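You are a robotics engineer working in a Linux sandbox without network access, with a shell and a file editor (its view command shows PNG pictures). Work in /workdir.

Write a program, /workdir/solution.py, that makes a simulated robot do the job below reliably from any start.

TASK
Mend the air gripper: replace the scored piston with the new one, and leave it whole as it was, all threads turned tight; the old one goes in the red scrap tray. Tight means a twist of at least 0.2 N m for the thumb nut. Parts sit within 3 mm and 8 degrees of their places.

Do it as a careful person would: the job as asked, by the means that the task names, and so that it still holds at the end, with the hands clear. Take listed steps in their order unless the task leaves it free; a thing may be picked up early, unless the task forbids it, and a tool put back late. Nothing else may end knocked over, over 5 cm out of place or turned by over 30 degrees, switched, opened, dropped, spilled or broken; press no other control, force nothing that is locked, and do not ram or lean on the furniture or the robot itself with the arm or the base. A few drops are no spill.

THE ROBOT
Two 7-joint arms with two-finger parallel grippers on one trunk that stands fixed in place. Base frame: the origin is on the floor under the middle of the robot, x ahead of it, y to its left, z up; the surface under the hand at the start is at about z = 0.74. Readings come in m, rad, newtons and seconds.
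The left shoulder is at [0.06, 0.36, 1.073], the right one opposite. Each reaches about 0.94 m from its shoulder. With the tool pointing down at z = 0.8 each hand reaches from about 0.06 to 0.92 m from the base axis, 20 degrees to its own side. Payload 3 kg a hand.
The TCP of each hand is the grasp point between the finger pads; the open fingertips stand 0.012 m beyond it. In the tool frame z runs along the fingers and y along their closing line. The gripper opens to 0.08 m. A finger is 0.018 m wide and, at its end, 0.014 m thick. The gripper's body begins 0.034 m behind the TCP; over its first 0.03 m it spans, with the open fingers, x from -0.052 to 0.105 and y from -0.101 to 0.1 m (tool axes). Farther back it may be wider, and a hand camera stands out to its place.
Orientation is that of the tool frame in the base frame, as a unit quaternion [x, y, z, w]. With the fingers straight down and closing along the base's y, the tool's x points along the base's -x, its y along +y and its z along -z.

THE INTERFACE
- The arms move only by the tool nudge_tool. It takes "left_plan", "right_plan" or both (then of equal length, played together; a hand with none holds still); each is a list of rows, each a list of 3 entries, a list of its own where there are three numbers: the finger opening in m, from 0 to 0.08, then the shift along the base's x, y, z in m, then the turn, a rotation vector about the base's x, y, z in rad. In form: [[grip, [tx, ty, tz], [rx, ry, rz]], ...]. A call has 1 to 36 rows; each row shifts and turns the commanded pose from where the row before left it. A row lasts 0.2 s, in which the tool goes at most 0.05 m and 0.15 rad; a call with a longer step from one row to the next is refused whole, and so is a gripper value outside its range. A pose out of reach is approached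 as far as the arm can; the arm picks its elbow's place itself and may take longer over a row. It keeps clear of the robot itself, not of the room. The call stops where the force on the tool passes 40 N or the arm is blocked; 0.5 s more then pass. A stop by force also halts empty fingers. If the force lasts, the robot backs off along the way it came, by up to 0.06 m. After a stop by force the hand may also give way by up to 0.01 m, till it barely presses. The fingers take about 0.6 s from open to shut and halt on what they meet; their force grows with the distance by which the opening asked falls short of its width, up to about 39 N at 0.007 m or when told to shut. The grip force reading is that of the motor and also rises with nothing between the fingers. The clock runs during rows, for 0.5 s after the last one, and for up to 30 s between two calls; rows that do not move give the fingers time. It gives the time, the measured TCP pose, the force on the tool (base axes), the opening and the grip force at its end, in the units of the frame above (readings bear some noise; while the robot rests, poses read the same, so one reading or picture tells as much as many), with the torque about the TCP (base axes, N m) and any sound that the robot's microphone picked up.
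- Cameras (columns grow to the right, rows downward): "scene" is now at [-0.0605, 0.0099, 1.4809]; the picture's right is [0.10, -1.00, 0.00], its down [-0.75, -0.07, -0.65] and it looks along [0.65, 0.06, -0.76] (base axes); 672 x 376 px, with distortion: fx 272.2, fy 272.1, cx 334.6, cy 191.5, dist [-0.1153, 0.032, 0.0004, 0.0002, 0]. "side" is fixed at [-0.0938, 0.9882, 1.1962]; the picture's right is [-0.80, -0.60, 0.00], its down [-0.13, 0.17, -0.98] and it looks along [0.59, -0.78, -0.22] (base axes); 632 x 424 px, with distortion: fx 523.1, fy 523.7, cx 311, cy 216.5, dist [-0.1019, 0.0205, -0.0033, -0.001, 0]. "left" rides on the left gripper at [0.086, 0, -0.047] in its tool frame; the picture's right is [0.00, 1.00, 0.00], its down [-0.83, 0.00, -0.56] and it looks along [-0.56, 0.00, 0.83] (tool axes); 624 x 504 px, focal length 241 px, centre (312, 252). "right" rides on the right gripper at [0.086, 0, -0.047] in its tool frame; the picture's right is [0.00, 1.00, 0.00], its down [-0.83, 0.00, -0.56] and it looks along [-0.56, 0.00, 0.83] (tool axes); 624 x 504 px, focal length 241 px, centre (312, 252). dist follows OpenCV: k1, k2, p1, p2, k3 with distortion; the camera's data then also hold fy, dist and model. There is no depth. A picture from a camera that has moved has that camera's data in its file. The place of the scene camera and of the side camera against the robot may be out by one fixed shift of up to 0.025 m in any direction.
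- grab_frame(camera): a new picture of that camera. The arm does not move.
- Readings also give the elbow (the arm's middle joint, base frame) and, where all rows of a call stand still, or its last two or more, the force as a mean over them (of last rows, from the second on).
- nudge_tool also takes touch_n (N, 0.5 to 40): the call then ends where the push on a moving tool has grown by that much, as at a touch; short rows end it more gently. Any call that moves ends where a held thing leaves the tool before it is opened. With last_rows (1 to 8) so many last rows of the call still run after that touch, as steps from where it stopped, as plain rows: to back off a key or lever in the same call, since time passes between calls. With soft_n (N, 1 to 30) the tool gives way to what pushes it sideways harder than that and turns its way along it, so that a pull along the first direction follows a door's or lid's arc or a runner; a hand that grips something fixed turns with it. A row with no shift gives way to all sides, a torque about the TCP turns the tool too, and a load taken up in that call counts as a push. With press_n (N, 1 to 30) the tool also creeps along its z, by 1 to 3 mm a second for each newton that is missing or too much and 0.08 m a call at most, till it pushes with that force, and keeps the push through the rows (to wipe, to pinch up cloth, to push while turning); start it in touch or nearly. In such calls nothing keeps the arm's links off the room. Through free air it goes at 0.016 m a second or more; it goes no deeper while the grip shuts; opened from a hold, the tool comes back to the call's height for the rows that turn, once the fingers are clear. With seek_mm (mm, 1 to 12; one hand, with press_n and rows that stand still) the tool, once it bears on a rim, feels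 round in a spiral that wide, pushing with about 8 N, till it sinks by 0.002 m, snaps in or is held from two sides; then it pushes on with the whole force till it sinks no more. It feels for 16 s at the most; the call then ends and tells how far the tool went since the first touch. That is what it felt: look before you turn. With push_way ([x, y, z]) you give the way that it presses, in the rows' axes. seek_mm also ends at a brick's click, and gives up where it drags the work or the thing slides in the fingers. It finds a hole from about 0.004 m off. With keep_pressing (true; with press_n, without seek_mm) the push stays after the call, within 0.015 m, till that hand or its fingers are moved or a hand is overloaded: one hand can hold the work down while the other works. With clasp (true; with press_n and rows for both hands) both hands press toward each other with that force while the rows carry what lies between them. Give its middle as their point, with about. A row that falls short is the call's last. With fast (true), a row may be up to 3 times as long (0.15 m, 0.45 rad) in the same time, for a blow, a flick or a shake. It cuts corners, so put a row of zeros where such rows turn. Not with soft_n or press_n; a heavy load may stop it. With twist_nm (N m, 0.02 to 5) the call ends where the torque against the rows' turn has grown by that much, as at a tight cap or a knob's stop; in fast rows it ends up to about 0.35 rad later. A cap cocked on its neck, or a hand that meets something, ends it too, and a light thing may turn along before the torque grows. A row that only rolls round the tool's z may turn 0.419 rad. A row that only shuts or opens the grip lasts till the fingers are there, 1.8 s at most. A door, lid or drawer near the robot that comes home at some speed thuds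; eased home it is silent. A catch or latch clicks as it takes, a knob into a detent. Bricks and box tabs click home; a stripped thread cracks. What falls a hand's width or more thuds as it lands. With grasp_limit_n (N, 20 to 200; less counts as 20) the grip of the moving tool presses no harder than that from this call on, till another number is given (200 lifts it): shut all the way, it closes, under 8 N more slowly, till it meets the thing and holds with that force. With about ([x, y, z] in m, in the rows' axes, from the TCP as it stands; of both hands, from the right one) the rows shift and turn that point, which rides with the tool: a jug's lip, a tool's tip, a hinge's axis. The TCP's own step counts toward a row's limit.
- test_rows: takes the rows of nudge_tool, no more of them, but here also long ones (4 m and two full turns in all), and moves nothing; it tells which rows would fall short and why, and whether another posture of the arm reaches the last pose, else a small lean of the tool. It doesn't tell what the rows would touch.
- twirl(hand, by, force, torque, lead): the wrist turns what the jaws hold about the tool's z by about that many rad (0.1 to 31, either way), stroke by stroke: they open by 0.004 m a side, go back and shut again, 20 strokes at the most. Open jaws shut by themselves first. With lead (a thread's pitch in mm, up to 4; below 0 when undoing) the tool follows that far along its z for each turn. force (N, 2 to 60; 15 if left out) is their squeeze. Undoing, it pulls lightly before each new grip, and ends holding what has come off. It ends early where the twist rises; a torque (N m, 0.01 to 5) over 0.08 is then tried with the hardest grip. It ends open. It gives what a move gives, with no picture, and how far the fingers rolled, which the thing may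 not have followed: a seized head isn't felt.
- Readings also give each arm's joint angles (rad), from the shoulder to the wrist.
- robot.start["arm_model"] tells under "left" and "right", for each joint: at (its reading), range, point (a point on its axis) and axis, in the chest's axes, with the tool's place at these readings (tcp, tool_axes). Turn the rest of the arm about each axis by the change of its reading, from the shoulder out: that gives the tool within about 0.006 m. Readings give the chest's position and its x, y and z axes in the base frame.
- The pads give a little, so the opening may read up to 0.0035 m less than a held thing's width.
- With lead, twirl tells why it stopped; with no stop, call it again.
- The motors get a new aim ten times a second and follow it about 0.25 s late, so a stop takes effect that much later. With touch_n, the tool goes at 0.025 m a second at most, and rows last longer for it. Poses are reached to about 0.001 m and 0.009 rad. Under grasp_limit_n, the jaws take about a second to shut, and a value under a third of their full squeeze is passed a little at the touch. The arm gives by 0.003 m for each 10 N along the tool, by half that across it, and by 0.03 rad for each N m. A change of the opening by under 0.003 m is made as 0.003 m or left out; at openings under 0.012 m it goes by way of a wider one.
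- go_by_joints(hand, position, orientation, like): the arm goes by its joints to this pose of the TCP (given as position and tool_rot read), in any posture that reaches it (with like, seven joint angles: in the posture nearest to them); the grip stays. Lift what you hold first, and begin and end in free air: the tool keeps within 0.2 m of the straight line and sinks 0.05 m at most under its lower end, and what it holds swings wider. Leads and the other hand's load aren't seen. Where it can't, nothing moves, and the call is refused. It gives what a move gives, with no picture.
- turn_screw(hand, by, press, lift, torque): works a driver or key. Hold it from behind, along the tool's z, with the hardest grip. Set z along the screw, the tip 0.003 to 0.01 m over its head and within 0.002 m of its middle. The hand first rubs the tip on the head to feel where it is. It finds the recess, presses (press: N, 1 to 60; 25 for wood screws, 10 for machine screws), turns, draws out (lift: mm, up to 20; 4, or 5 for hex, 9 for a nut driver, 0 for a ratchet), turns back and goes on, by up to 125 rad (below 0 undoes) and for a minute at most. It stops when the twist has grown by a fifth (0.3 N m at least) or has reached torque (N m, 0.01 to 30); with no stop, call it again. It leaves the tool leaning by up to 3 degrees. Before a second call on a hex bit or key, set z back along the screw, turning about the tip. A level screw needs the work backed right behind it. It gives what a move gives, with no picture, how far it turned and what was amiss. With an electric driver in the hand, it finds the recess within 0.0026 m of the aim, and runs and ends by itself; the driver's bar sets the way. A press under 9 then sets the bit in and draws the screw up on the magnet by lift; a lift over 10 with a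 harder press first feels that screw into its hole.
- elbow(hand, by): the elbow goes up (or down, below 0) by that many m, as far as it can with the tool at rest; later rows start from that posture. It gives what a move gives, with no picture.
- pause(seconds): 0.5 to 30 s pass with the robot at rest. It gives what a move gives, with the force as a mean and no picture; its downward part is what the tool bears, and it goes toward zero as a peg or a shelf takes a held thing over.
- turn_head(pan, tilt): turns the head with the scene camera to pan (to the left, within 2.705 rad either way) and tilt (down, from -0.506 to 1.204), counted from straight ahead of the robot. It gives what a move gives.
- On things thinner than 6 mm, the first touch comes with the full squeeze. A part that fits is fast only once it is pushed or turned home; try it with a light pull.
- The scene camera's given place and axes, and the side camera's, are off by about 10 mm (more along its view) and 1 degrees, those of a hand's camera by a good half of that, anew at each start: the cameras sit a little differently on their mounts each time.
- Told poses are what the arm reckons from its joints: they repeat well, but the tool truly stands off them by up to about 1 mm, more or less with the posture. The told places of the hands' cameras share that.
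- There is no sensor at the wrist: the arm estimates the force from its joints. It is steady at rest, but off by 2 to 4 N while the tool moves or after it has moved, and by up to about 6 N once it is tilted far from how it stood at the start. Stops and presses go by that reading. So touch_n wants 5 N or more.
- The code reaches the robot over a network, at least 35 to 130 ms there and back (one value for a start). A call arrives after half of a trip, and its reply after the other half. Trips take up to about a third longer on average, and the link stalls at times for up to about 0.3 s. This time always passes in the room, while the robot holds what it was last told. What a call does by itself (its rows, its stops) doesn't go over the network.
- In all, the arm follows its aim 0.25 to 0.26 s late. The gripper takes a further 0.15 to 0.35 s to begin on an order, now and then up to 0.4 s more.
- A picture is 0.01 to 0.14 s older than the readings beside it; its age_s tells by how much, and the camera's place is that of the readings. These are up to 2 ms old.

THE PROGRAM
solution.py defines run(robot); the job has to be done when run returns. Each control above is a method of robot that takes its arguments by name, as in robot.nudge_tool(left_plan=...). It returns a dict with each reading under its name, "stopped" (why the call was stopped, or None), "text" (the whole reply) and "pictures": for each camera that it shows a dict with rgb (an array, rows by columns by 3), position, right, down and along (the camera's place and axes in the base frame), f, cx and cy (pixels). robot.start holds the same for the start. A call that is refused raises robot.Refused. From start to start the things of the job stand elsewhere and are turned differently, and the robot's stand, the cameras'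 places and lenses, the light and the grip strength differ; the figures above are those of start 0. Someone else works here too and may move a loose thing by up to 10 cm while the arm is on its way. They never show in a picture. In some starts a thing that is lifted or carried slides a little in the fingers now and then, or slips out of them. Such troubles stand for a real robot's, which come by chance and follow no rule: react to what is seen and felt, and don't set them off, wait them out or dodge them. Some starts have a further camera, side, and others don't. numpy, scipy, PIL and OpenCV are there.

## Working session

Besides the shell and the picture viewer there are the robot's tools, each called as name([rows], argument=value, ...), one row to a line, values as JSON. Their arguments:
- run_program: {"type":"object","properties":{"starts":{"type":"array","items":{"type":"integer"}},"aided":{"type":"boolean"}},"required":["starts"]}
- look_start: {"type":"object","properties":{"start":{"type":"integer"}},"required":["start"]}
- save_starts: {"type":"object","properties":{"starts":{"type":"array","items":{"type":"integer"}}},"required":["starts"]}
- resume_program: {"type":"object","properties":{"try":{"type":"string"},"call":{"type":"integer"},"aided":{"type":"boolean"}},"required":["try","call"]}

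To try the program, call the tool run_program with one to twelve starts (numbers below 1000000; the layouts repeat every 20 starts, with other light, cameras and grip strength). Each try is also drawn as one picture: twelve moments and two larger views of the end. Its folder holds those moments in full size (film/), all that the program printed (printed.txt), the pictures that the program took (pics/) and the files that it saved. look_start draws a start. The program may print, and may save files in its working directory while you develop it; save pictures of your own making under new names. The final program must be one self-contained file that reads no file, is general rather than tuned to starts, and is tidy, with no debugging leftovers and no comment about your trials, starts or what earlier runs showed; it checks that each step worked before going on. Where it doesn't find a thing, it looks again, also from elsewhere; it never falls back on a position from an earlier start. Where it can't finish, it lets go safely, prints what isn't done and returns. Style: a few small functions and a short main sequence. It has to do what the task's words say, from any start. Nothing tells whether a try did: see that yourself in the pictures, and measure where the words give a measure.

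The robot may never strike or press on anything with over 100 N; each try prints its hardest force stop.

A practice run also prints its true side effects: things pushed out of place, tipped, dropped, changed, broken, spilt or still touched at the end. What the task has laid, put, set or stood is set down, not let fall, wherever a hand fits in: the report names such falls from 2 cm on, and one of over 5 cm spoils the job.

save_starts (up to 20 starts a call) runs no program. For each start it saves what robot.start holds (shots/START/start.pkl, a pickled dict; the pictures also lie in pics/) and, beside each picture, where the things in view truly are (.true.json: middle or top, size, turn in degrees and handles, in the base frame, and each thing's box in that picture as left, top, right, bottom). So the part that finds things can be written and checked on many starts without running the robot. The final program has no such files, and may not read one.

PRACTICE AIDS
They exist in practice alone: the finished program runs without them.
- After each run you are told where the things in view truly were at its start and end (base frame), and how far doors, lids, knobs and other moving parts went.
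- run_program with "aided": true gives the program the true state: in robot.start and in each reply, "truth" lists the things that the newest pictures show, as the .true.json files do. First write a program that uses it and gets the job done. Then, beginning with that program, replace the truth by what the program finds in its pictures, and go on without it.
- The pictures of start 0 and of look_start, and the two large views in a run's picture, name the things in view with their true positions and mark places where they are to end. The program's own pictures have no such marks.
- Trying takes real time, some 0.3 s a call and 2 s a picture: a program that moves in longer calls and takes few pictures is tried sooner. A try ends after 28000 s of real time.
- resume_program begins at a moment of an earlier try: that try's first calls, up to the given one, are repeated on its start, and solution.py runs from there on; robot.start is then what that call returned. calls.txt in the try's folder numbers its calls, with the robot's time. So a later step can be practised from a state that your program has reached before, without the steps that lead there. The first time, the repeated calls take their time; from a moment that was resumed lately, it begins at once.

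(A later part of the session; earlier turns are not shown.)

```bash
cd /workdir; wc -l src/*.py; cat src/a_head.py src/b_geom.py src/c_shapes.py src/d_see.py
```

```text
   28 src/a_head.py
   75 src/b_geom.py
   22 src/c_shapes.py
  131 src/d_see.py
  123 src/e_arm.py
  234 src/f_bench.py
  346 src/g_handle.py
   57 src/h_main.py
 1016 total
"""Mend the air gripper: take it apart, change the piston and build it up again.

Every part has a model of a few convex pieces. The models are fitted to the hand cameras' pictures to find the
parts, in the fingers too, and make the height map by which grasps, routes and places to put things are chosen.
"""
import contextlib
import itertools
from typing import NamedTuple

import cv2
import numpy as np
from scipy.spatial import ConvexHull, distance
from scipy.spatial.transform import Rotation

TABLE = 0.74
MM, DEG = 0.001, np.pi / 180
RANDOM = np.random.default_rng(0)
inv = np.linalg.inv


class Trouble(Exception):
    """A step has not gone as it should, and can be tried again."""


class Stuck(Exception):
    """Trying again has not helped."""


# ---------------------------------------------------------------- models

def pose(place=(0, 0, 0), turn=(0, 0, 0)):
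    matrix = np.eye(4)
    matrix[:3, :3], matrix[:3, 3] = Rotation.from_rotvec(turn).as_matrix(), place
    return matrix


def apply(matrix, points):
    return np.asarray(points) @ matrix[:3, :3].T + matrix[:3, 3]


def turn_of(matrix):
    return Rotation.from_matrix(matrix[:3, :3]).as_rotvec()


def prism(xs, outline):
    return [(x, y, z) for x in xs for y, z in outline]


def box(*spans):
    return list(itertools.product(*spans))


def lathe(*outline, y=0):
    angles = np.linspace(0, 2 * np.pi, 10 + int(outline[0][0] / 2) * 2, endpoint=False)
    return [(radius * np.cos(a), y + radius * np.sin(a), z) for a in angles for radius, z in outline]


def twice(*pieces):
    return [np.multiply(piece, (sign, sign, 1)) for piece in pieces for sign in (1, -1)]


class Shape:
    """Convex pieces, given by their corners in mm, with points along their edges and throughout their bulk."""

    def __init__(self, colours, *pieces):
        self.colours = tuple(colours.split())
        self.pieces = [np.array(piece) * MM for piece in pieces]
        hulls = [ConvexHull(piece) for piece in self.pieces]
        planes = [np.unique(hull.equations.round(6), axis=0) for hull in hulls]
        self.planes, self.firsts = np.vstack(planes), np.cumsum([0] + [len(p) for p in planes[:-1]])
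        edges = np.array([sample for hull in hulls for sample in self.edge_samples(hull)])
        at, _, one, other = edges.transpose(1, 0, 2)
        joints = [self.contains(at + 0.1 * MM * (a * one + b * other)) for a, b in ((1, -1), (-1, 1), (1, 1))]
        self.edges = edges[~np.any(joints, axis=0)].transpose(1, 0, 2)
        low, high = at.min(0), at.max(0)
        grid = np.array(box(*(np.arange(a + MM, b, 6 * MM) for a, b in zip(low, high))))
        self.bulk = np.vstack([grid[self.contains(grid)], self.edges[0, ::2], *self.pieces])
        self.middle, self.size = (low + high) / 2, high - low

    @staticmethod
    def edge_samples(hull):
        """Point, direction and the two faces' normals, every 2 mm along the edges."""
        for face, k in box(range(len(hull.simplices)), range(3)):
            one, other = hull.equations[[face, hull.neighbors[face, k]], :3]
            if hull.neighbors[face, k] > face and one @ other < 0.999:
                a, b = hull.points[np.delete(hull.simplices[face], k)]
                count = int(np.linalg.norm(b - a) / (2 * MM)) + 1
                yield from ((a + (b - a) * (i + 0.5) / count, (b - a) / count, one, other) for i in range(count))

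    def heights(self, points):
        return points @ self.planes[:, :3].T + self.planes[:, 3]

    def contains(self, points):
        return (np.maximum.reduceat(self.heights(points), self.firsts, axis=1) < 0).any(1)

    def hides(self, eye, points):
        a, b = self.heights(eye) + 0.2 * MM, self.heights(points) + 0.2 * MM
        cut = np.clip(a / (a - b + 1e-12), 0, 1)
        enter = np.maximum.reduceat(np.where(a > 0, np.where(b > 0, 1, cut), 0), self.firsts, axis=1)
        leave = np.minimum.reduceat(np.where(b > 0, cut, 1), self.firsts, axis=1)
        return (enter < leave).any(1)


BODY = Shape("steel black", box((-50, 50), (-115.3, 115.3), (0, 10)), box((-27, 27), (-84.6, 84.6), (10, 56)),
             lathe((20.6, 24), (20.6, 56.15)), *twice(lathe((4, 56), (4, 106.5), (2.2, 110), y=70)),
             box((-42, -27), (30, 40), (25, 35)), box((-42, -27), (-40, -30), (25, 35)))
GUIDE = Shape("orange", box((-26.7, 26.7), (-85.2, 85.2), (0, 12)),
              *twice(box((13.6, 26.7), (-56.3, 56.3), (12, 19.8)), box((-26.7, 26.7), (56.3, 85.2), (12, 34))))
COVER = Shape("steel", *twice(box((13.4, 27), (-40.3, 40.3), (0.3, 8.3)), box((-27, 27), (40.3, 85.2), (0.3, 8.3))))
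NUT = Shape("brass", lathe((8.8, 0.2), (8.8, 8.5)), lathe((12.7, 8.5), (12.7, 21.1)), lathe((4.5, 0), (4.5, 21.3)))
WEDGE = Shape("brass", prism((-12, 12), [(-18.1, 0), (18.1, 0), (9, 16.7), (-9, 16.7)]), lathe((5.5, 0), (5.5, 16.9)))
JAW = (prism((-12, 12), [(-9.4, 0), (19.4, 0), (19.4, 21), (-19.6, 21)]),
       prism((-12, 12), [(-14.5, 21), (0.4, 21), (0.4, 64), (-4.5, 78), (-14.5, 78)]),
       box((-11.3, 11.3), (-17.3, -14.5), (51, 75.7)))
PISTON = (lathe((19.5, 0.2), (19.5, 12.4), (18.2, 14)), lathe((20, 5), (20, 10.6)),
          lathe((6.9, 14), (6.9, 46.8), (5, 48.7)), lathe((5, 48.7), (5, 58.9), (3.8, 60.2)))
TRAY = Shape("red", box((-57, 57), (-72, 72), (0, 4)),
             *twice(box((57, 60), (-75, 75), (0, 35)), box((-57, 57), (72, 75), (0, 35))))
PAD = Shape("black", box((-8.6, 8.6), (0, 9.6), (-5.7, 9.7)))
FINGER = Shape("steel", box((-8.6, 8.6), (9.6, 14.7), (-5.7, 9.9)), box((-9.8, 9.8), (12, 26.4), (-37, -23.4)),
               prism((-9.8, 9.8), [(8.5, -5.7), (15.2, -5.7), (26.4, -23.4), (17.6, -23.4)]))
PALM = Shape("steel", box((-20, 20), (-101, 101), (-100, -36)))
HOUSING = Shape("steel", box((-27, 27), (-101, 101), (-100, -34)), box((-52, 105), (-45, 45), (-100, -50)),
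                box((-55, 55), (-55, 55), (-160, -100)),
                [(x, y, z) for y in (-25, 25) for x, z in ((74, -50), (95, -34), (105, -34), (105, -50))])


# ---------------------------------------------------------------- seeing

# The logarithms of red over green, of blue over green and of green, each less that of the table.
COLOURS = {"table": (0, 0, -0.1), "steel": (0.21, 0.11, 0.2), "black": (0.13, 0.03, -1), "brass": (0.33, -0.55, 0),
           "orange": (0.75, -0.45, 0), "red": (0.95, 0.1, -0.7), "tan": (0.42, -0.12, 0), "blue": (-0.5, 0.35, 0),
           "green": (-0.35, -0.22, -0.3)}
FINE = 3, 3, 1.5, 1.5, 0.7, 0.7, 0.7, 0.7


def smooth(image, blur):
    return cv2.GaussianBlur(image.astype(np.float32), (0, 0), blur)


def slopes(image, blur):
    image = smooth(image, blur) * (blur + 0.7)
    return cv2.Sobel(image, -1, 1, 0, scale=0.3), cv2.Sobel(image, -1, 0, 1, scale=0.3)


def sample(image, pixels):
    return cv2.remap(image, pixels.astype(np.float32), None, cv2.INTER_LINEAR)


class View:
    """A picture, the camera's pose, and the things that are known to stand in it, as (shape, pose)."""

    def __init__(self, picture, camera, things):
        self.rgb, self.camera, self.things = picture["rgb"], camera, things
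        self.focal, self.centre = picture["f"], np.array([picture["cx"], picture["cy"]])
        red, green, blue = np.log(smooth(self.rgb, 1) + 8).transpose(2, 0, 1)
        tones = np.dstack([red - green, blue - green, green])
        greenish = (red + blue - 2 * green < -0.17) & (red - green < -0.05)
        tones -= np.median(tones[greenish], axis=0) if greenish.any() else 0
        self.labels = np.argmin([(tones - np.float32(c)) ** 2 @ np.float32((1, 1, 0.06)) for c in COLOURS.values()], 0)
        self.cues = {}

    def mask(self, *colours):
        return np.isin(self.labels, [list(COLOURS).index(colour) for colour in colours]).astype(np.float32)

    def covered(self, things, colours=COLOURS):
        """Where in the picture the topmost of the things has one of the colours."""
        cover = np.zeros(self.labels.shape, np.uint8)
        for shape, place in sorted(things, key=lambda thing: apply(thing[1], thing[0].middle)[2]):
            for piece in shape.pieces:
                corners = cv2.convexHull(np.int32(self.project(apply(place, piece))))
                cv2.fillConvexPoly(cover, corners, int(any(colour in colours for colour in shape.colours)))
        return cv2.dilate(cover, np.ones((7, 7)))

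    def filled(self, shape, place):
        """How much of the shape's area in the picture has the shape's colours."""
        area = self.covered([(shape, place)]) > self.covered(self.things)
        return self.mask(*shape.colours)[area].sum() / (area.sum() + 1)

    def project(self, points):
        points = apply(inv(self.camera), points)
        return points[..., :2] / np.maximum(points[..., 2:], MM) * self.focal + self.centre

    def shows(self, points, things):
        pixels = self.project(points)
        seen = ((pixels > 3) & (pixels < np.subtract(self.labels.shape[::-1], 4))).all(1)
        for shape, place in things:
            seen[seen] = ~shape.hides(apply(inv(place), self.camera[:3, 3]), apply(inv(place), points[seen]))
        return seen

    def outline(self, shape, place, others):
        """A shape's visible edges: points, their outward normals, which lie on its silhouette, and their length."""
        at, along, one, other = shape.edges @ place[:3, :3].T
        at = at + place[:3, 3]
        fronts = [((at - self.camera[:3, 3]) * normal).sum(1) < 0 for normal in (one, other)]
        rim = fronts[0] != fronts[1]
        pixels = self.project(at)
        across = (self.project(at + along) - pixels)[:, ::-1] * (1, -1)
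        length = np.linalg.norm(across, axis=1) + 1e-9
        across *= (np.sign(((self.project(at + MM * (one + other)) - pixels) * across).sum(1)) / length)[:, None]
        keep = (rim | fronts[0] & ((one * other).sum(1) < 0.8)) & (RANDOM.random(len(at)) < length)
        keep[keep] = self.shows(at[keep], self.things + others)
        return at[keep], across[keep], rim[keep], length[keep].clip(1, 40).sum()

    def match(self, shape, points, across, rim, blur):
        """How well each edge point lies on an edge of the picture, with the shape's colour on its inner side."""
        if blur not in self.cues:
            u, v = slopes(np.sqrt(self.rgb + 4.0), blur)
            self.cues[blur] = np.dstack([(u * u).sum(2), 2 * (u * v).sum(2), (v * v).sum(2)])
        if (shape.colours, blur) not in self.cues:
            self.cues[shape.colours, blur] = np.dstack(slopes(self.mask(*shape.colours), blur))
        pixels, (u, v) = self.project(points), across.T
        edge = np.sqrt(np.abs((sample(self.cues[blur], pixels) * np.c_[u * u, u * v, v * v]).sum(2)))
        return edge / (edge + 2.5) - 0.4 * rim * (sample(self.cues[shape.colours, blur], pixels) * across).sum(2)


class Fit(NamedTuple):
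    """A model's place, how well it matches the pictures, from 0 to 1, and along how many pixels of outline."""
    place: np.ndarray
    match: float = 0
    length: float = 0


def best_first(fits, merit=lambda found: 0):
    """Rank the fits. One that shows much less outline than another counts for less."""
    fits = list(fits)
    ample = 0.7 * max(found.length for found in fits) + 1
    return sorted(fits, key=lambda found: -found.match * min(found.length / ample, 1) - merit(found))


def fit(views, items, others, frame, spread, blurs=FINE, count=300):
    """Shift and turn the items together, in the frame's axes, till they match the views; others may hide them.

    The spread, in mm and degrees, says how far they may be off. Gives the fit of the first item.
    """
    spread = np.repeat((MM, DEG), 3) * spread
    tries = RANDOM.normal(size=(3 * count, 6)) * spread
    tries[0], motion, last = 0, np.eye(4), None
    for blur in blurs:
        if blur != last:
            moved, last = [(shape, motion @ place) for shape, place in items], blur
            outlines = [(view, item[0], *view.outline(*item, moved + others)) for view in views for item in moved]
            outlines = [(view, shape, apply(inv(motion @ frame), at), *rest)
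                        for view, shape, at, *rest in outlines if len(at)]
            if sum(len(outline[2]) for outline in outlines) < 15:
                return Fit(moved[0][1])
        turns = frame[:3, :3] @ Rotation.from_rotvec(tries[:, 3:]).as_matrix()
        shifts = apply(frame, tries[:, None, :3])
        match = np.hstack([view.match(shape, at @ turns.transpose(0, 2, 1) + shifts, across, rim, blur)
                           for view, shape, at, across, rim, _ in outlines]).mean(1)
        order = np.argsort(0.004 * ((tries / (spread + 1e-12)) ** 2).sum(1) - match)
        best = tries[order[:count // 12]]
        motion = frame @ pose(best[0, :3], best[0, 3:]) @ inv(frame)
        a, b, c = best[RANDOM.integers(len(best), size=(3, count))]
        tries = np.vstack([best, a + 0.6 * (b - c) + RANDOM.normal(size=(count, 6)) * spread * 0.03 * blur])
    return Fit(motion @ items[0][1], match[order[0]], sum(outline[-1] for outline in outlines))
```

```bash
cd /workdir; cat src/e_arm.py src/f_bench.py
```

```text
# ---------------------------------------------------------------- the arms

WORK_YAW = -90
PITCH, TIGHT = 1.25 * MM, 0.3  # the studs' thread, and the torque for their nuts in N m
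SHOULDER, NEAR, FAR = (0.06, 0.36), 0.32, 0.79  # the wrist has to keep between these distances from the shoulder
CAMERA = pose((0.086, 0, -0.047), (0, -34.2 * DEG, 0)) @ pose(turn=(0, 0, 90 * DEG))


class Hand(NamedTuple):
    """A pose of the TCP, with its yaw and its lean about the closing line in degrees, and the opening."""
    x: float
    y: float
    z: float
    yaw: float = WORK_YAW
    lean: float = 0
    grip: float = 0.08

    @classmethod
    def at(cls, place, grip):
        yaw, lean = np.arctan2(-place[0, 1], place[1, 1]) / DEG, np.arctan2(place[2, 0], -place[2, 2]) / DEG
        return cls(*place[:3, 3], wrapped(yaw), lean, grip)

    @property
    def pose(self):
        return pose(self[:3], (0, 0, self.yaw * DEG)) @ pose(turn=(0, (180 + self.lean) * DEG, 0))

    def but(self, up=0, **changes):
        return self._replace(**{"z": self.z + up, **changes})

    def steps_to(self, goal, step, turn=8):
        change = np.subtract(goal, self)[:5]
        count = int(0.9999 * max(np.linalg.norm(change[:3]) / step, np.hypot(*change[3:]) / turn)) + 1
        return [Hand(*(self[:5] + change * (k + 1) / count), goal.grip) for k in range(count)]


def wrapped(yaw):
    return (yaw + 225) % 360 - 225


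def fingers(place, gap):
    sides = [place @ pose(turn=(0, 0, angle)) @ pose((0, gap / 2, 0)) for angle in (0, np.pi)]
    return box((PAD, FINGER), sides)


class Arm:
    def __init__(self, robot, side):
        self.robot, self.side = robot, side
        self.sign = 1 if side == "left" else -1
        self.rest, self.posture = Hand(0.35, 0.6 * self.sign, 1.1, yaw=0), list(robot.start[side + "_joint angles"])
        self.read(robot.start)
        self.aim, self.hand = self.pose, Hand.at(self.pose, min(self.gap, 0.08))
        # The fingers in the picture show how the camera really sits on its mount.
        view, own = View(robot.start["pictures"][side], CAMERA, []), [(PALM, pose()), *fingers(pose(), self.gap)]
        self.mount = inv(fit([view], own, [], pose(), (5, 5, 5, 0.3, 0.3, 0.3), (8, 8, 5, 5) + FINE).place) @ CAMERA

    def read(self, reply):
        own = {key[len(self.side) + 1:]: value for key, value in reply.items() if key.startswith(self.side)}
        self.pose = pose(own["position"], Rotation.from_quat(own["tool_rot"]).as_rotvec())
        self.force = np.linalg.norm(own["contact_force"])
        self.gap, self.squeeze = own["finger_gap"], own["gripper_force"]

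    def holds(self):
        return self.hand.grip == 0 and self.gap > 0.005 and self.squeeze > 15

    def plan(self, hands):
        poses = [self.aim] + [hand.pose for hand in hands]
        return {self.side + "_plan": [[float(hand.grip), (b - a)[:3, 3].tolist(), turn_of(b @ inv(a)).tolist()]
                                      for hand, a, b in zip(hands, poses, poses[1:])]}

    def move(self, *hands, step=0.045, turn=8, **stops):
        """Go through the poses, and tell whether something stopped the arm."""
        path = [self.hand]
        for hand in hands:
            path += path[-1].steps_to(hand, step, turn)
        while len(path) > 1:
            rows, path = path[:36], path[35:]
            reply = self.robot.nudge_tool(**self.plan(rows), **stops)
            self.read(reply)
            self.hand, self.aim = rows[-1], rows[-1].pose
            shift, turn = (self.pose - self.aim)[:3, 3], turn_of(self.pose @ inv(self.aim))
            if reply["stopped"] or np.linalg.norm(shift) > 0.015 or np.linalg.norm(turn) > 0.1:
                self.hand, self.aim = Hand.at(self.pose, 0 if self.squeeze > 15 else rows[-1].grip), self.pose
                return True
            if self.force < 5:  # the robot's commanded pose drifts, so keep track of it while nothing pushes
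                self.aim = pose(turn=turn - 0.7 * turn.clip(-0.01, 0.01)) @ self.aim
                self.aim[:3, 3] = self.pose[:3, 3] - 0.7 * shift.clip(-MM, MM)
        return False

    def seek(self):
        """Feel round for the way down, pressing lightly."""
        still = {self.side + "_plan": [[0, [0, 0, 0], [0, 0, 0]]] * 2}
        self.read(self.robot.nudge_tool(**still, press_n=8, seek_mm=3, push_way=[0, 0, -1]))
        self.hand, self.aim = Hand.at(self.pose, 0), self.pose

    def twirl(self):
        """Do up what the fingers hold by a quarter turn, and tell whether it has stood up to the torque."""
        reply = self.robot.twirl(hand=self.side, by=1.6, force=60, torque=TIGHT, lead=PITCH / MM)
        self.read(reply)
        self.hand, self.aim = Hand.at(self.pose, self.gap), self.pose
        return "torque asked" in (reply["stopped"] or "")

    def unwind(self):
        """Bring the arm, which has to be in free air, to its rest in the posture that it began with."""
        turn = Rotation.from_matrix(self.rest.pose[:3, :3]).as_quat().tolist()
        with contextlib.suppress(self.robot.Refused):
            self.read(self.robot.go_by_joints(hand=self.side, position=list(self.rest[:3]), orientation=turn,
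                                              like=self.posture))
        self.hand, self.aim = Hand.at(self.pose, self.hand.grip), self.pose

    def spans(self, hand, spare=0):
        wrist = apply(hand.pose, (0, 0, -0.2))[:2] * (1, self.sign)
        return NEAR + spare < np.linalg.norm(wrist - SHOULDER) < FAR - spare and -200 < hand.yaw * self.sign < 95

    def reaches(self, hand):
        rows = [Hand(*np.add(self.hand, hand) / 2), hand]
        return "every row is in reach" in self.robot.test_rows(**self.plan(rows))["text"]

    def look(self):
        self.read(self.robot.pause(seconds=0.5))
        picture = self.robot.grab_frame(camera=self.side)["pictures"][self.side]
        return View(picture, self.pose @ self.mount, [(PALM, self.pose), *fingers(self.pose, self.gap)])


# ---------------------------------------------------------------- the bench and what stands on it

NOWHERE = pose((0, 0, -1))
CELL = 0.0025
GRID = np.dstack(np.meshgrid(np.arange(0.1, 1.1, CELL), np.arange(-0.7, 0.75, CELL)))
SURVEY = Hand(0.45, 0.15, 1.12, 0, 15), Hand(0.62, 0.22, 1.1, lean=20), Hand(0.5, -0.1, 1.1, lean=10)
FOUND, SURE = 0.42, 0.55  # how well a model has to match, as the best of many guesses and as the only one


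def cells(points):
    return ((points[..., :2] - GRID[0, 0]) / CELL).round().clip(0, np.subtract(GRID.shape[1::-1], 1)).astype(np.int32)


def widened(plan, margin):
    return cv2.dilate(plan, cv2.getStructuringElement(cv2.MORPH_ELLIPSE, (2 * round(margin / CELL) + 1,) * 2))


def depth(region):
    return cv2.distanceTransform(np.uint8(region), cv2.DIST_L2, 5) * CELL


def rise(terrain, points):
    """How far the points have to go up to clear the terrain."""
    column, row = cells(points).T
    return (terrain[row, column] - points[:, 2]).max()


def tilt(place):
    return np.arccos(place[2, 2].clip(-1, 1)) / DEG


class Part:
    """A thing whose pose is kept against its base, which is the room (None), another part or an arm.

    The seat is its place on the body, grip and width tell where the fingers take it (all in mm), turns is its
    symmetry about z, and falls are the turns in degrees by which it can come to lie.
    """

    def __init__(self, name, shape, seat=(0, 0, 0), grip=(0, 0, 0), width=0, turns=2, falls=(), heading=0):
        self.name, self.shape, self.turns, self.width = name, shape, turns, width * MM
        self.seat, self.grip = pose(np.multiply(seat, MM), (0, 0, heading * DEG)), np.multiply(grip, MM)
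        self.rests = [pose(turn=np.multiply(fall, DEG)) for fall in ((0, 0, 0), *falls)]
        self.colours, self.height = shape.colours, shape.size.min() / 3  # what to search for, and how high up
        self.base, self.offset = None, NOWHERE

    @property
    def pose(self):
        return self.base.pose @ self.offset if self.base else self.offset

    def set(self, place, base=None):
        self.base, self.offset = base, inv(base.pose) @ place if base else place

    def aligned(self, place, other):
        """The same place, turned as near to the other as the symmetry allows."""
        between, step = inv(place) @ other, 2 * np.pi / self.turns
        angle = np.arctan2(between[1, 0] - between[0, 1], between[0, 0] + between[1, 1])
        return place @ pose(turn=(0, 0, round(angle / step) * step))

    def apart(self, place, other):
        return np.linalg.norm(apply(self.aligned(place, other) - other, self.shape.bulk), axis=1).mean()

    def settled(self, place):
        """A nearly upright pose made upright, and stood on the table if it is that low."""
        if tilt(place) > 4:
            return place
        (x, y, z), heading = place[:3, 3], np.arctan2(place[1, 0], place[0, 0])
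        return self.aligned(pose((x, y, z if z > TABLE + 0.002 else TABLE), (0, 0, heading)), pose())


class Bench:
    """Knows where the parts and the bare table are, moves the hands over them, and finds what is missing."""

    def __init__(self, robot, kit):
        self.arms, self.parts, self.body = [Arm(robot, "left"), Arm(robot, "right")], kit.parts, kit.body
        self.bare = np.zeros(GRID.shape[:2], bool)

    def carried_by(self, base):
        return [part for part in self.parts if part.base is base]

    def seat(self, part):
        return self.body.pose @ part.seat

    def things(self, *without):
        return [(part.shape, part.pose) for part in self.parts
                if part not in without and part.base not in without and part.pose[2, 3] > 0]

    def known(self, *without):
        """The height map of the parts at rest."""
        heights = np.full(self.bare.shape, TABLE, np.float32)
        held = [part for arm in self.arms for part in self.carried_by(arm)]
        pieces = [apply(place, piece) for shape, place in self.things(*held, *without) for piece in shape.pieces]
        for corners in sorted(pieces, key=lambda corners: corners[:, 2].max()):
            cv2.fillConvexPoly(heights, cv2.convexHull(cells(corners)), corners[:, 2].max())
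        return heights

    def terrain(self, *without):
        """The same with a heap wherever the bare table was never seen, and a ramp for the leaflet behind the work."""
        known, (x, y) = self.known(*without), GRID.transpose(2, 0, 1)
        self.bare |= known > TABLE + MM
        unseen = depth(~self.bare)
        behind = (unseen > 0.07) & (x > 0.5) & (np.abs(y) < 0.35)
        front = (x[behind][::20] - 0.07 + 0.3 * np.abs(y[behind][::20] - y[:, :1])).min(1, keepdims=True, initial=1)
        return np.maximum(known, TABLE + np.minimum(1.55 * np.maximum(unseen - 0.005, x - front), 0.3))

    def bulk(self, arm, *gaps):
        """Points throughout the hand and its load, in the tool's frame."""
        own = [apply(place, shape.bulk) for gap in gaps for shape, place in fingers(pose((0, 0, 0.003)), gap)]
        load = [apply(part.offset, part.shape.bulk) for part in self.carried_by(arm)]
        return np.vstack([HOUSING.bulk + (0, 0, 0.003), *own, *load])

    def reaches(self, arm, hand):
        """Tell whether the arm gets to the pose. The other arm goes out of its way first."""
        if not arm.spans(hand):
            return False
        for other in self.arms:
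            if other is not arm and not np.allclose(other.hand[:2], other.rest[:2]):
                self.travel(other, other.rest)
        return arm.reaches(hand)

    def travel(self, arm, goal):
        """Go up, over everything and down to the goal, or as near as is clear. A load is carried low and slowly."""
        loaded = bool(self.carried_by(arm))
        margin, step = (0.01, 0.025) if loaded else (0.02, 0.04)
        terrain, bulk = widened(self.terrain(), 0.01) + margin, self.bulk(arm, arm.gap, goal.grip)
        path = [arm.hand] + arm.hand.steps_to(goal, step)
        floor = np.array([hand.z + rise(terrain, apply(hand.pose, bulk)) for hand in path])
        lowest = [TABLE if loaded else max(hand.z, TABLE + 0.12) for hand in path]
        floor[1:-1] = np.max([floor[:-2], floor[1:-1], floor[2:], lowest[1:-1]], axis=0)
        floor[0], floor[-1] = max(floor[0], arm.hand.z), max(floor[-1], goal.z)
        heights = np.minimum(np.maximum.accumulate(floor), np.maximum.accumulate(floor[::-1])[::-1])
        path = [hand.but(z=z) for hand, z in zip(path, heights)]
        if arm.move(path[0], step=0.008, touch_n=20) or arm.move(*path[1:]) if loaded else arm.move(*path):
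            raise Trouble(f"the {arm.side} hand was stopped on its way, or has lost its load")

    def look(self, arm):
        view = arm.look()
        table = cv2.morphologyEx(smooth(view.mask("table"), 2), cv2.MORPH_OPEN, np.ones((9, 9)))
        self.bare |= sample(table, view.project(np.insert(GRID, 2, TABLE, axis=2))) > 0.6
        return view

    def look_from(self, hand):
        for arm in self.arms:
            if self.reaches(arm, hand):
                self.travel(arm, hand)
                return [self.look(arm)]
        return []

    def survey(self, shift=(0, 0)):
        return [view for hand in SURVEY for view in self.look_from(hand.but(x=hand.x + shift[0], y=hand.y + shift[1]))]

    def standing_out(self, part, views):
        """A plan of how much each place stands out in the part's colours, as a patch of about its size."""
        others, radius = self.things(part), part.shape.size.mean() / 3
        surface, hits, sights = np.dstack([GRID, self.known(part) + part.height]), 0, 0.2
        for view in views:
            pixels, alike = view.project(surface), view.covered(others + view.things, part.colours)
            hit = view.mask(*part.colours) * (1 - alike)
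            strange = sample(np.maximum(view.mask("table"), view.covered(others)), pixels) < 0.5
            small = depth(depth(strange) < 3 * radius) > 4.5 * radius if radius < 0.03 else 1
            hits += small * sample(hit, pixels)
            sights += small * sample(np.maximum(hit, 1 - view.covered(others + view.things)), pixels)
        in_reach = (np.linalg.norm(np.abs(GRID) - SHOULDER, axis=2) < FAR) & (GRID[..., 0] > 0.2)
        return (smooth(hits / sights, radius / CELL) - smooth(hits / sights, 3 * radius / CELL)) * in_reach

    def peak(self, part, plan):
        return np.dstack([GRID, self.known(part)]).reshape(-1, 3)[plan.argmax()]

    def fit_at_rest(self, views, part, guess, spread=(4, 4, 1, 0.3, 0.3, 5), blurs=FINE):
        items = [(part.shape, guess)] + [(rider.shape, guess @ rider.offset) for rider in self.carried_by(part)]
        return fit(views, items, self.things(part), pose(apply(guess, part.shape.middle)), spread, blurs)

    def weighed(self, part, found):
        """The fit, with less of a match where the part would float, or lie inside the table or another part."""
        if part.apart(found.place, self.seat(part)) < 0.003:
            return found
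        points = apply(found.place, part.shape.bulk)
        inside = [shape.contains(apply(inv(place), points)) for shape, place in self.things(part)]
        sunk = np.any(inside + [points[:, 2] < TABLE - 0.002], axis=0).mean()
        afloat = np.clip(-rise(self.known(part), points) / 0.01 - 0.3, 0, 1)
        return found._replace(match=found.match - 0.5 * sunk - 0.2 * afloat)

    def fit_anyhow(self, views, part, spot, guesses):
        """Fit the part near the spot in each way that it can stand or lie, and failing that in any way at all."""
        x, y, z = self.peak(part, self.standing_out(part, views) - 3 * np.linalg.norm(GRID - spot[:2], axis=2))
        usual = [pose(turn=(0, 0, heading * DEG)) @ rest for rest, heading in box(part.rests, range(0, 360, 30))
                 if heading * part.turns < 360 or 45 < tilt(rest) < 135]
        odd = [pose(turn=turn) for turn in Rotation.random(100, RANDOM).as_rotvec()]
        off, fits = max(12, part.shape.size.max() / MM / 7), []
        for turns, spread in ((usual, (off, off, 2, 4, 4, 10)), (odd, (off, off, 8, 15, 15, 15))):
            for turned in turns:
                middle, lowest = apply(turned, part.shape.middle), apply(turned, part.shape.bulk)[:, 2].min()
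                guesses += (pose((x - middle[0], y - middle[1], z - lowest)) @ turned,)
            rough = best_first(self.fit_at_rest(views, part, guess, spread, (8, 5, 5, 3)) for guess in guesses)
            fits += [self.weighed(part, self.fit_at_rest(views, part, found.place, (4, 4, 2, 4, 4, 4), blurs))
                     for found in rough[:6] for blurs in (FINE, FINE[2:])]
            best, guesses = best_first(fits)[0], ()
            if best.match > SURE:
                break
        return best._replace(place=self.fit_at_rest(views, part, part.settled(best.place), blurs=FINE[2:]).place)

    def examine(self, part, spot, *expected):
        """Look at a spot from two sides, and tell whether the part is there."""
        above = Hand(*spot).but(up=0.07 + part.shape.size.max() / 3)
        sides = (view for yaw in (0, WORK_YAW, -45, -135, 45) for view in self.look_from(above.but(yaw=yaw)))
        views = list(itertools.islice(sides, 2))
        found = self.weighed(part, self.fit_at_rest(views, part, *expected)) if expected else Fit(NOWHERE)
        if views and (found.match < SURE or part.apart(found.place, *expected) > 0.004):
            seat = [self.seat(part)] if np.linalg.norm(self.seat(part)[:2, 3] - spot[:2]) < 0.06 else []
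            found = self.fit_anyhow(views, part, spot, (*expected, *seat))
        if found.match > FOUND:
            part.set(part.settled(found.place))
        return found.match > FOUND

    def find(self, part, views=None):
        """Search the whole bench, from other places each time."""
        for shift in ((0, 0), (-0.08, 0.1), (0.05, -0.1)):
            plan, views = self.standing_out(part, views or self.survey(shift)), None
            for _ in range(3):
                spot = self.peak(part, plan) + (0, 0, part.height)
                if self.examine(part, spot):
                    return
                plan[np.linalg.norm(GRID - spot[:2], axis=2) < 0.05] = -1
        raise Trouble(f"the {part.name} cannot be found")

    def locate(self, part):
        """See where the part is now: where it was left, or else anywhere. If it has moved far, look again there."""
        for _ in range(2):
            spot = apply(part.pose, part.shape.middle)
            if part.pose is NOWHERE or not self.examine(part, spot, part.pose):
                self.find(part)
            if np.linalg.norm((apply(part.pose, part.shape.middle) - spot)[:2]) < 0.03:
                return
```

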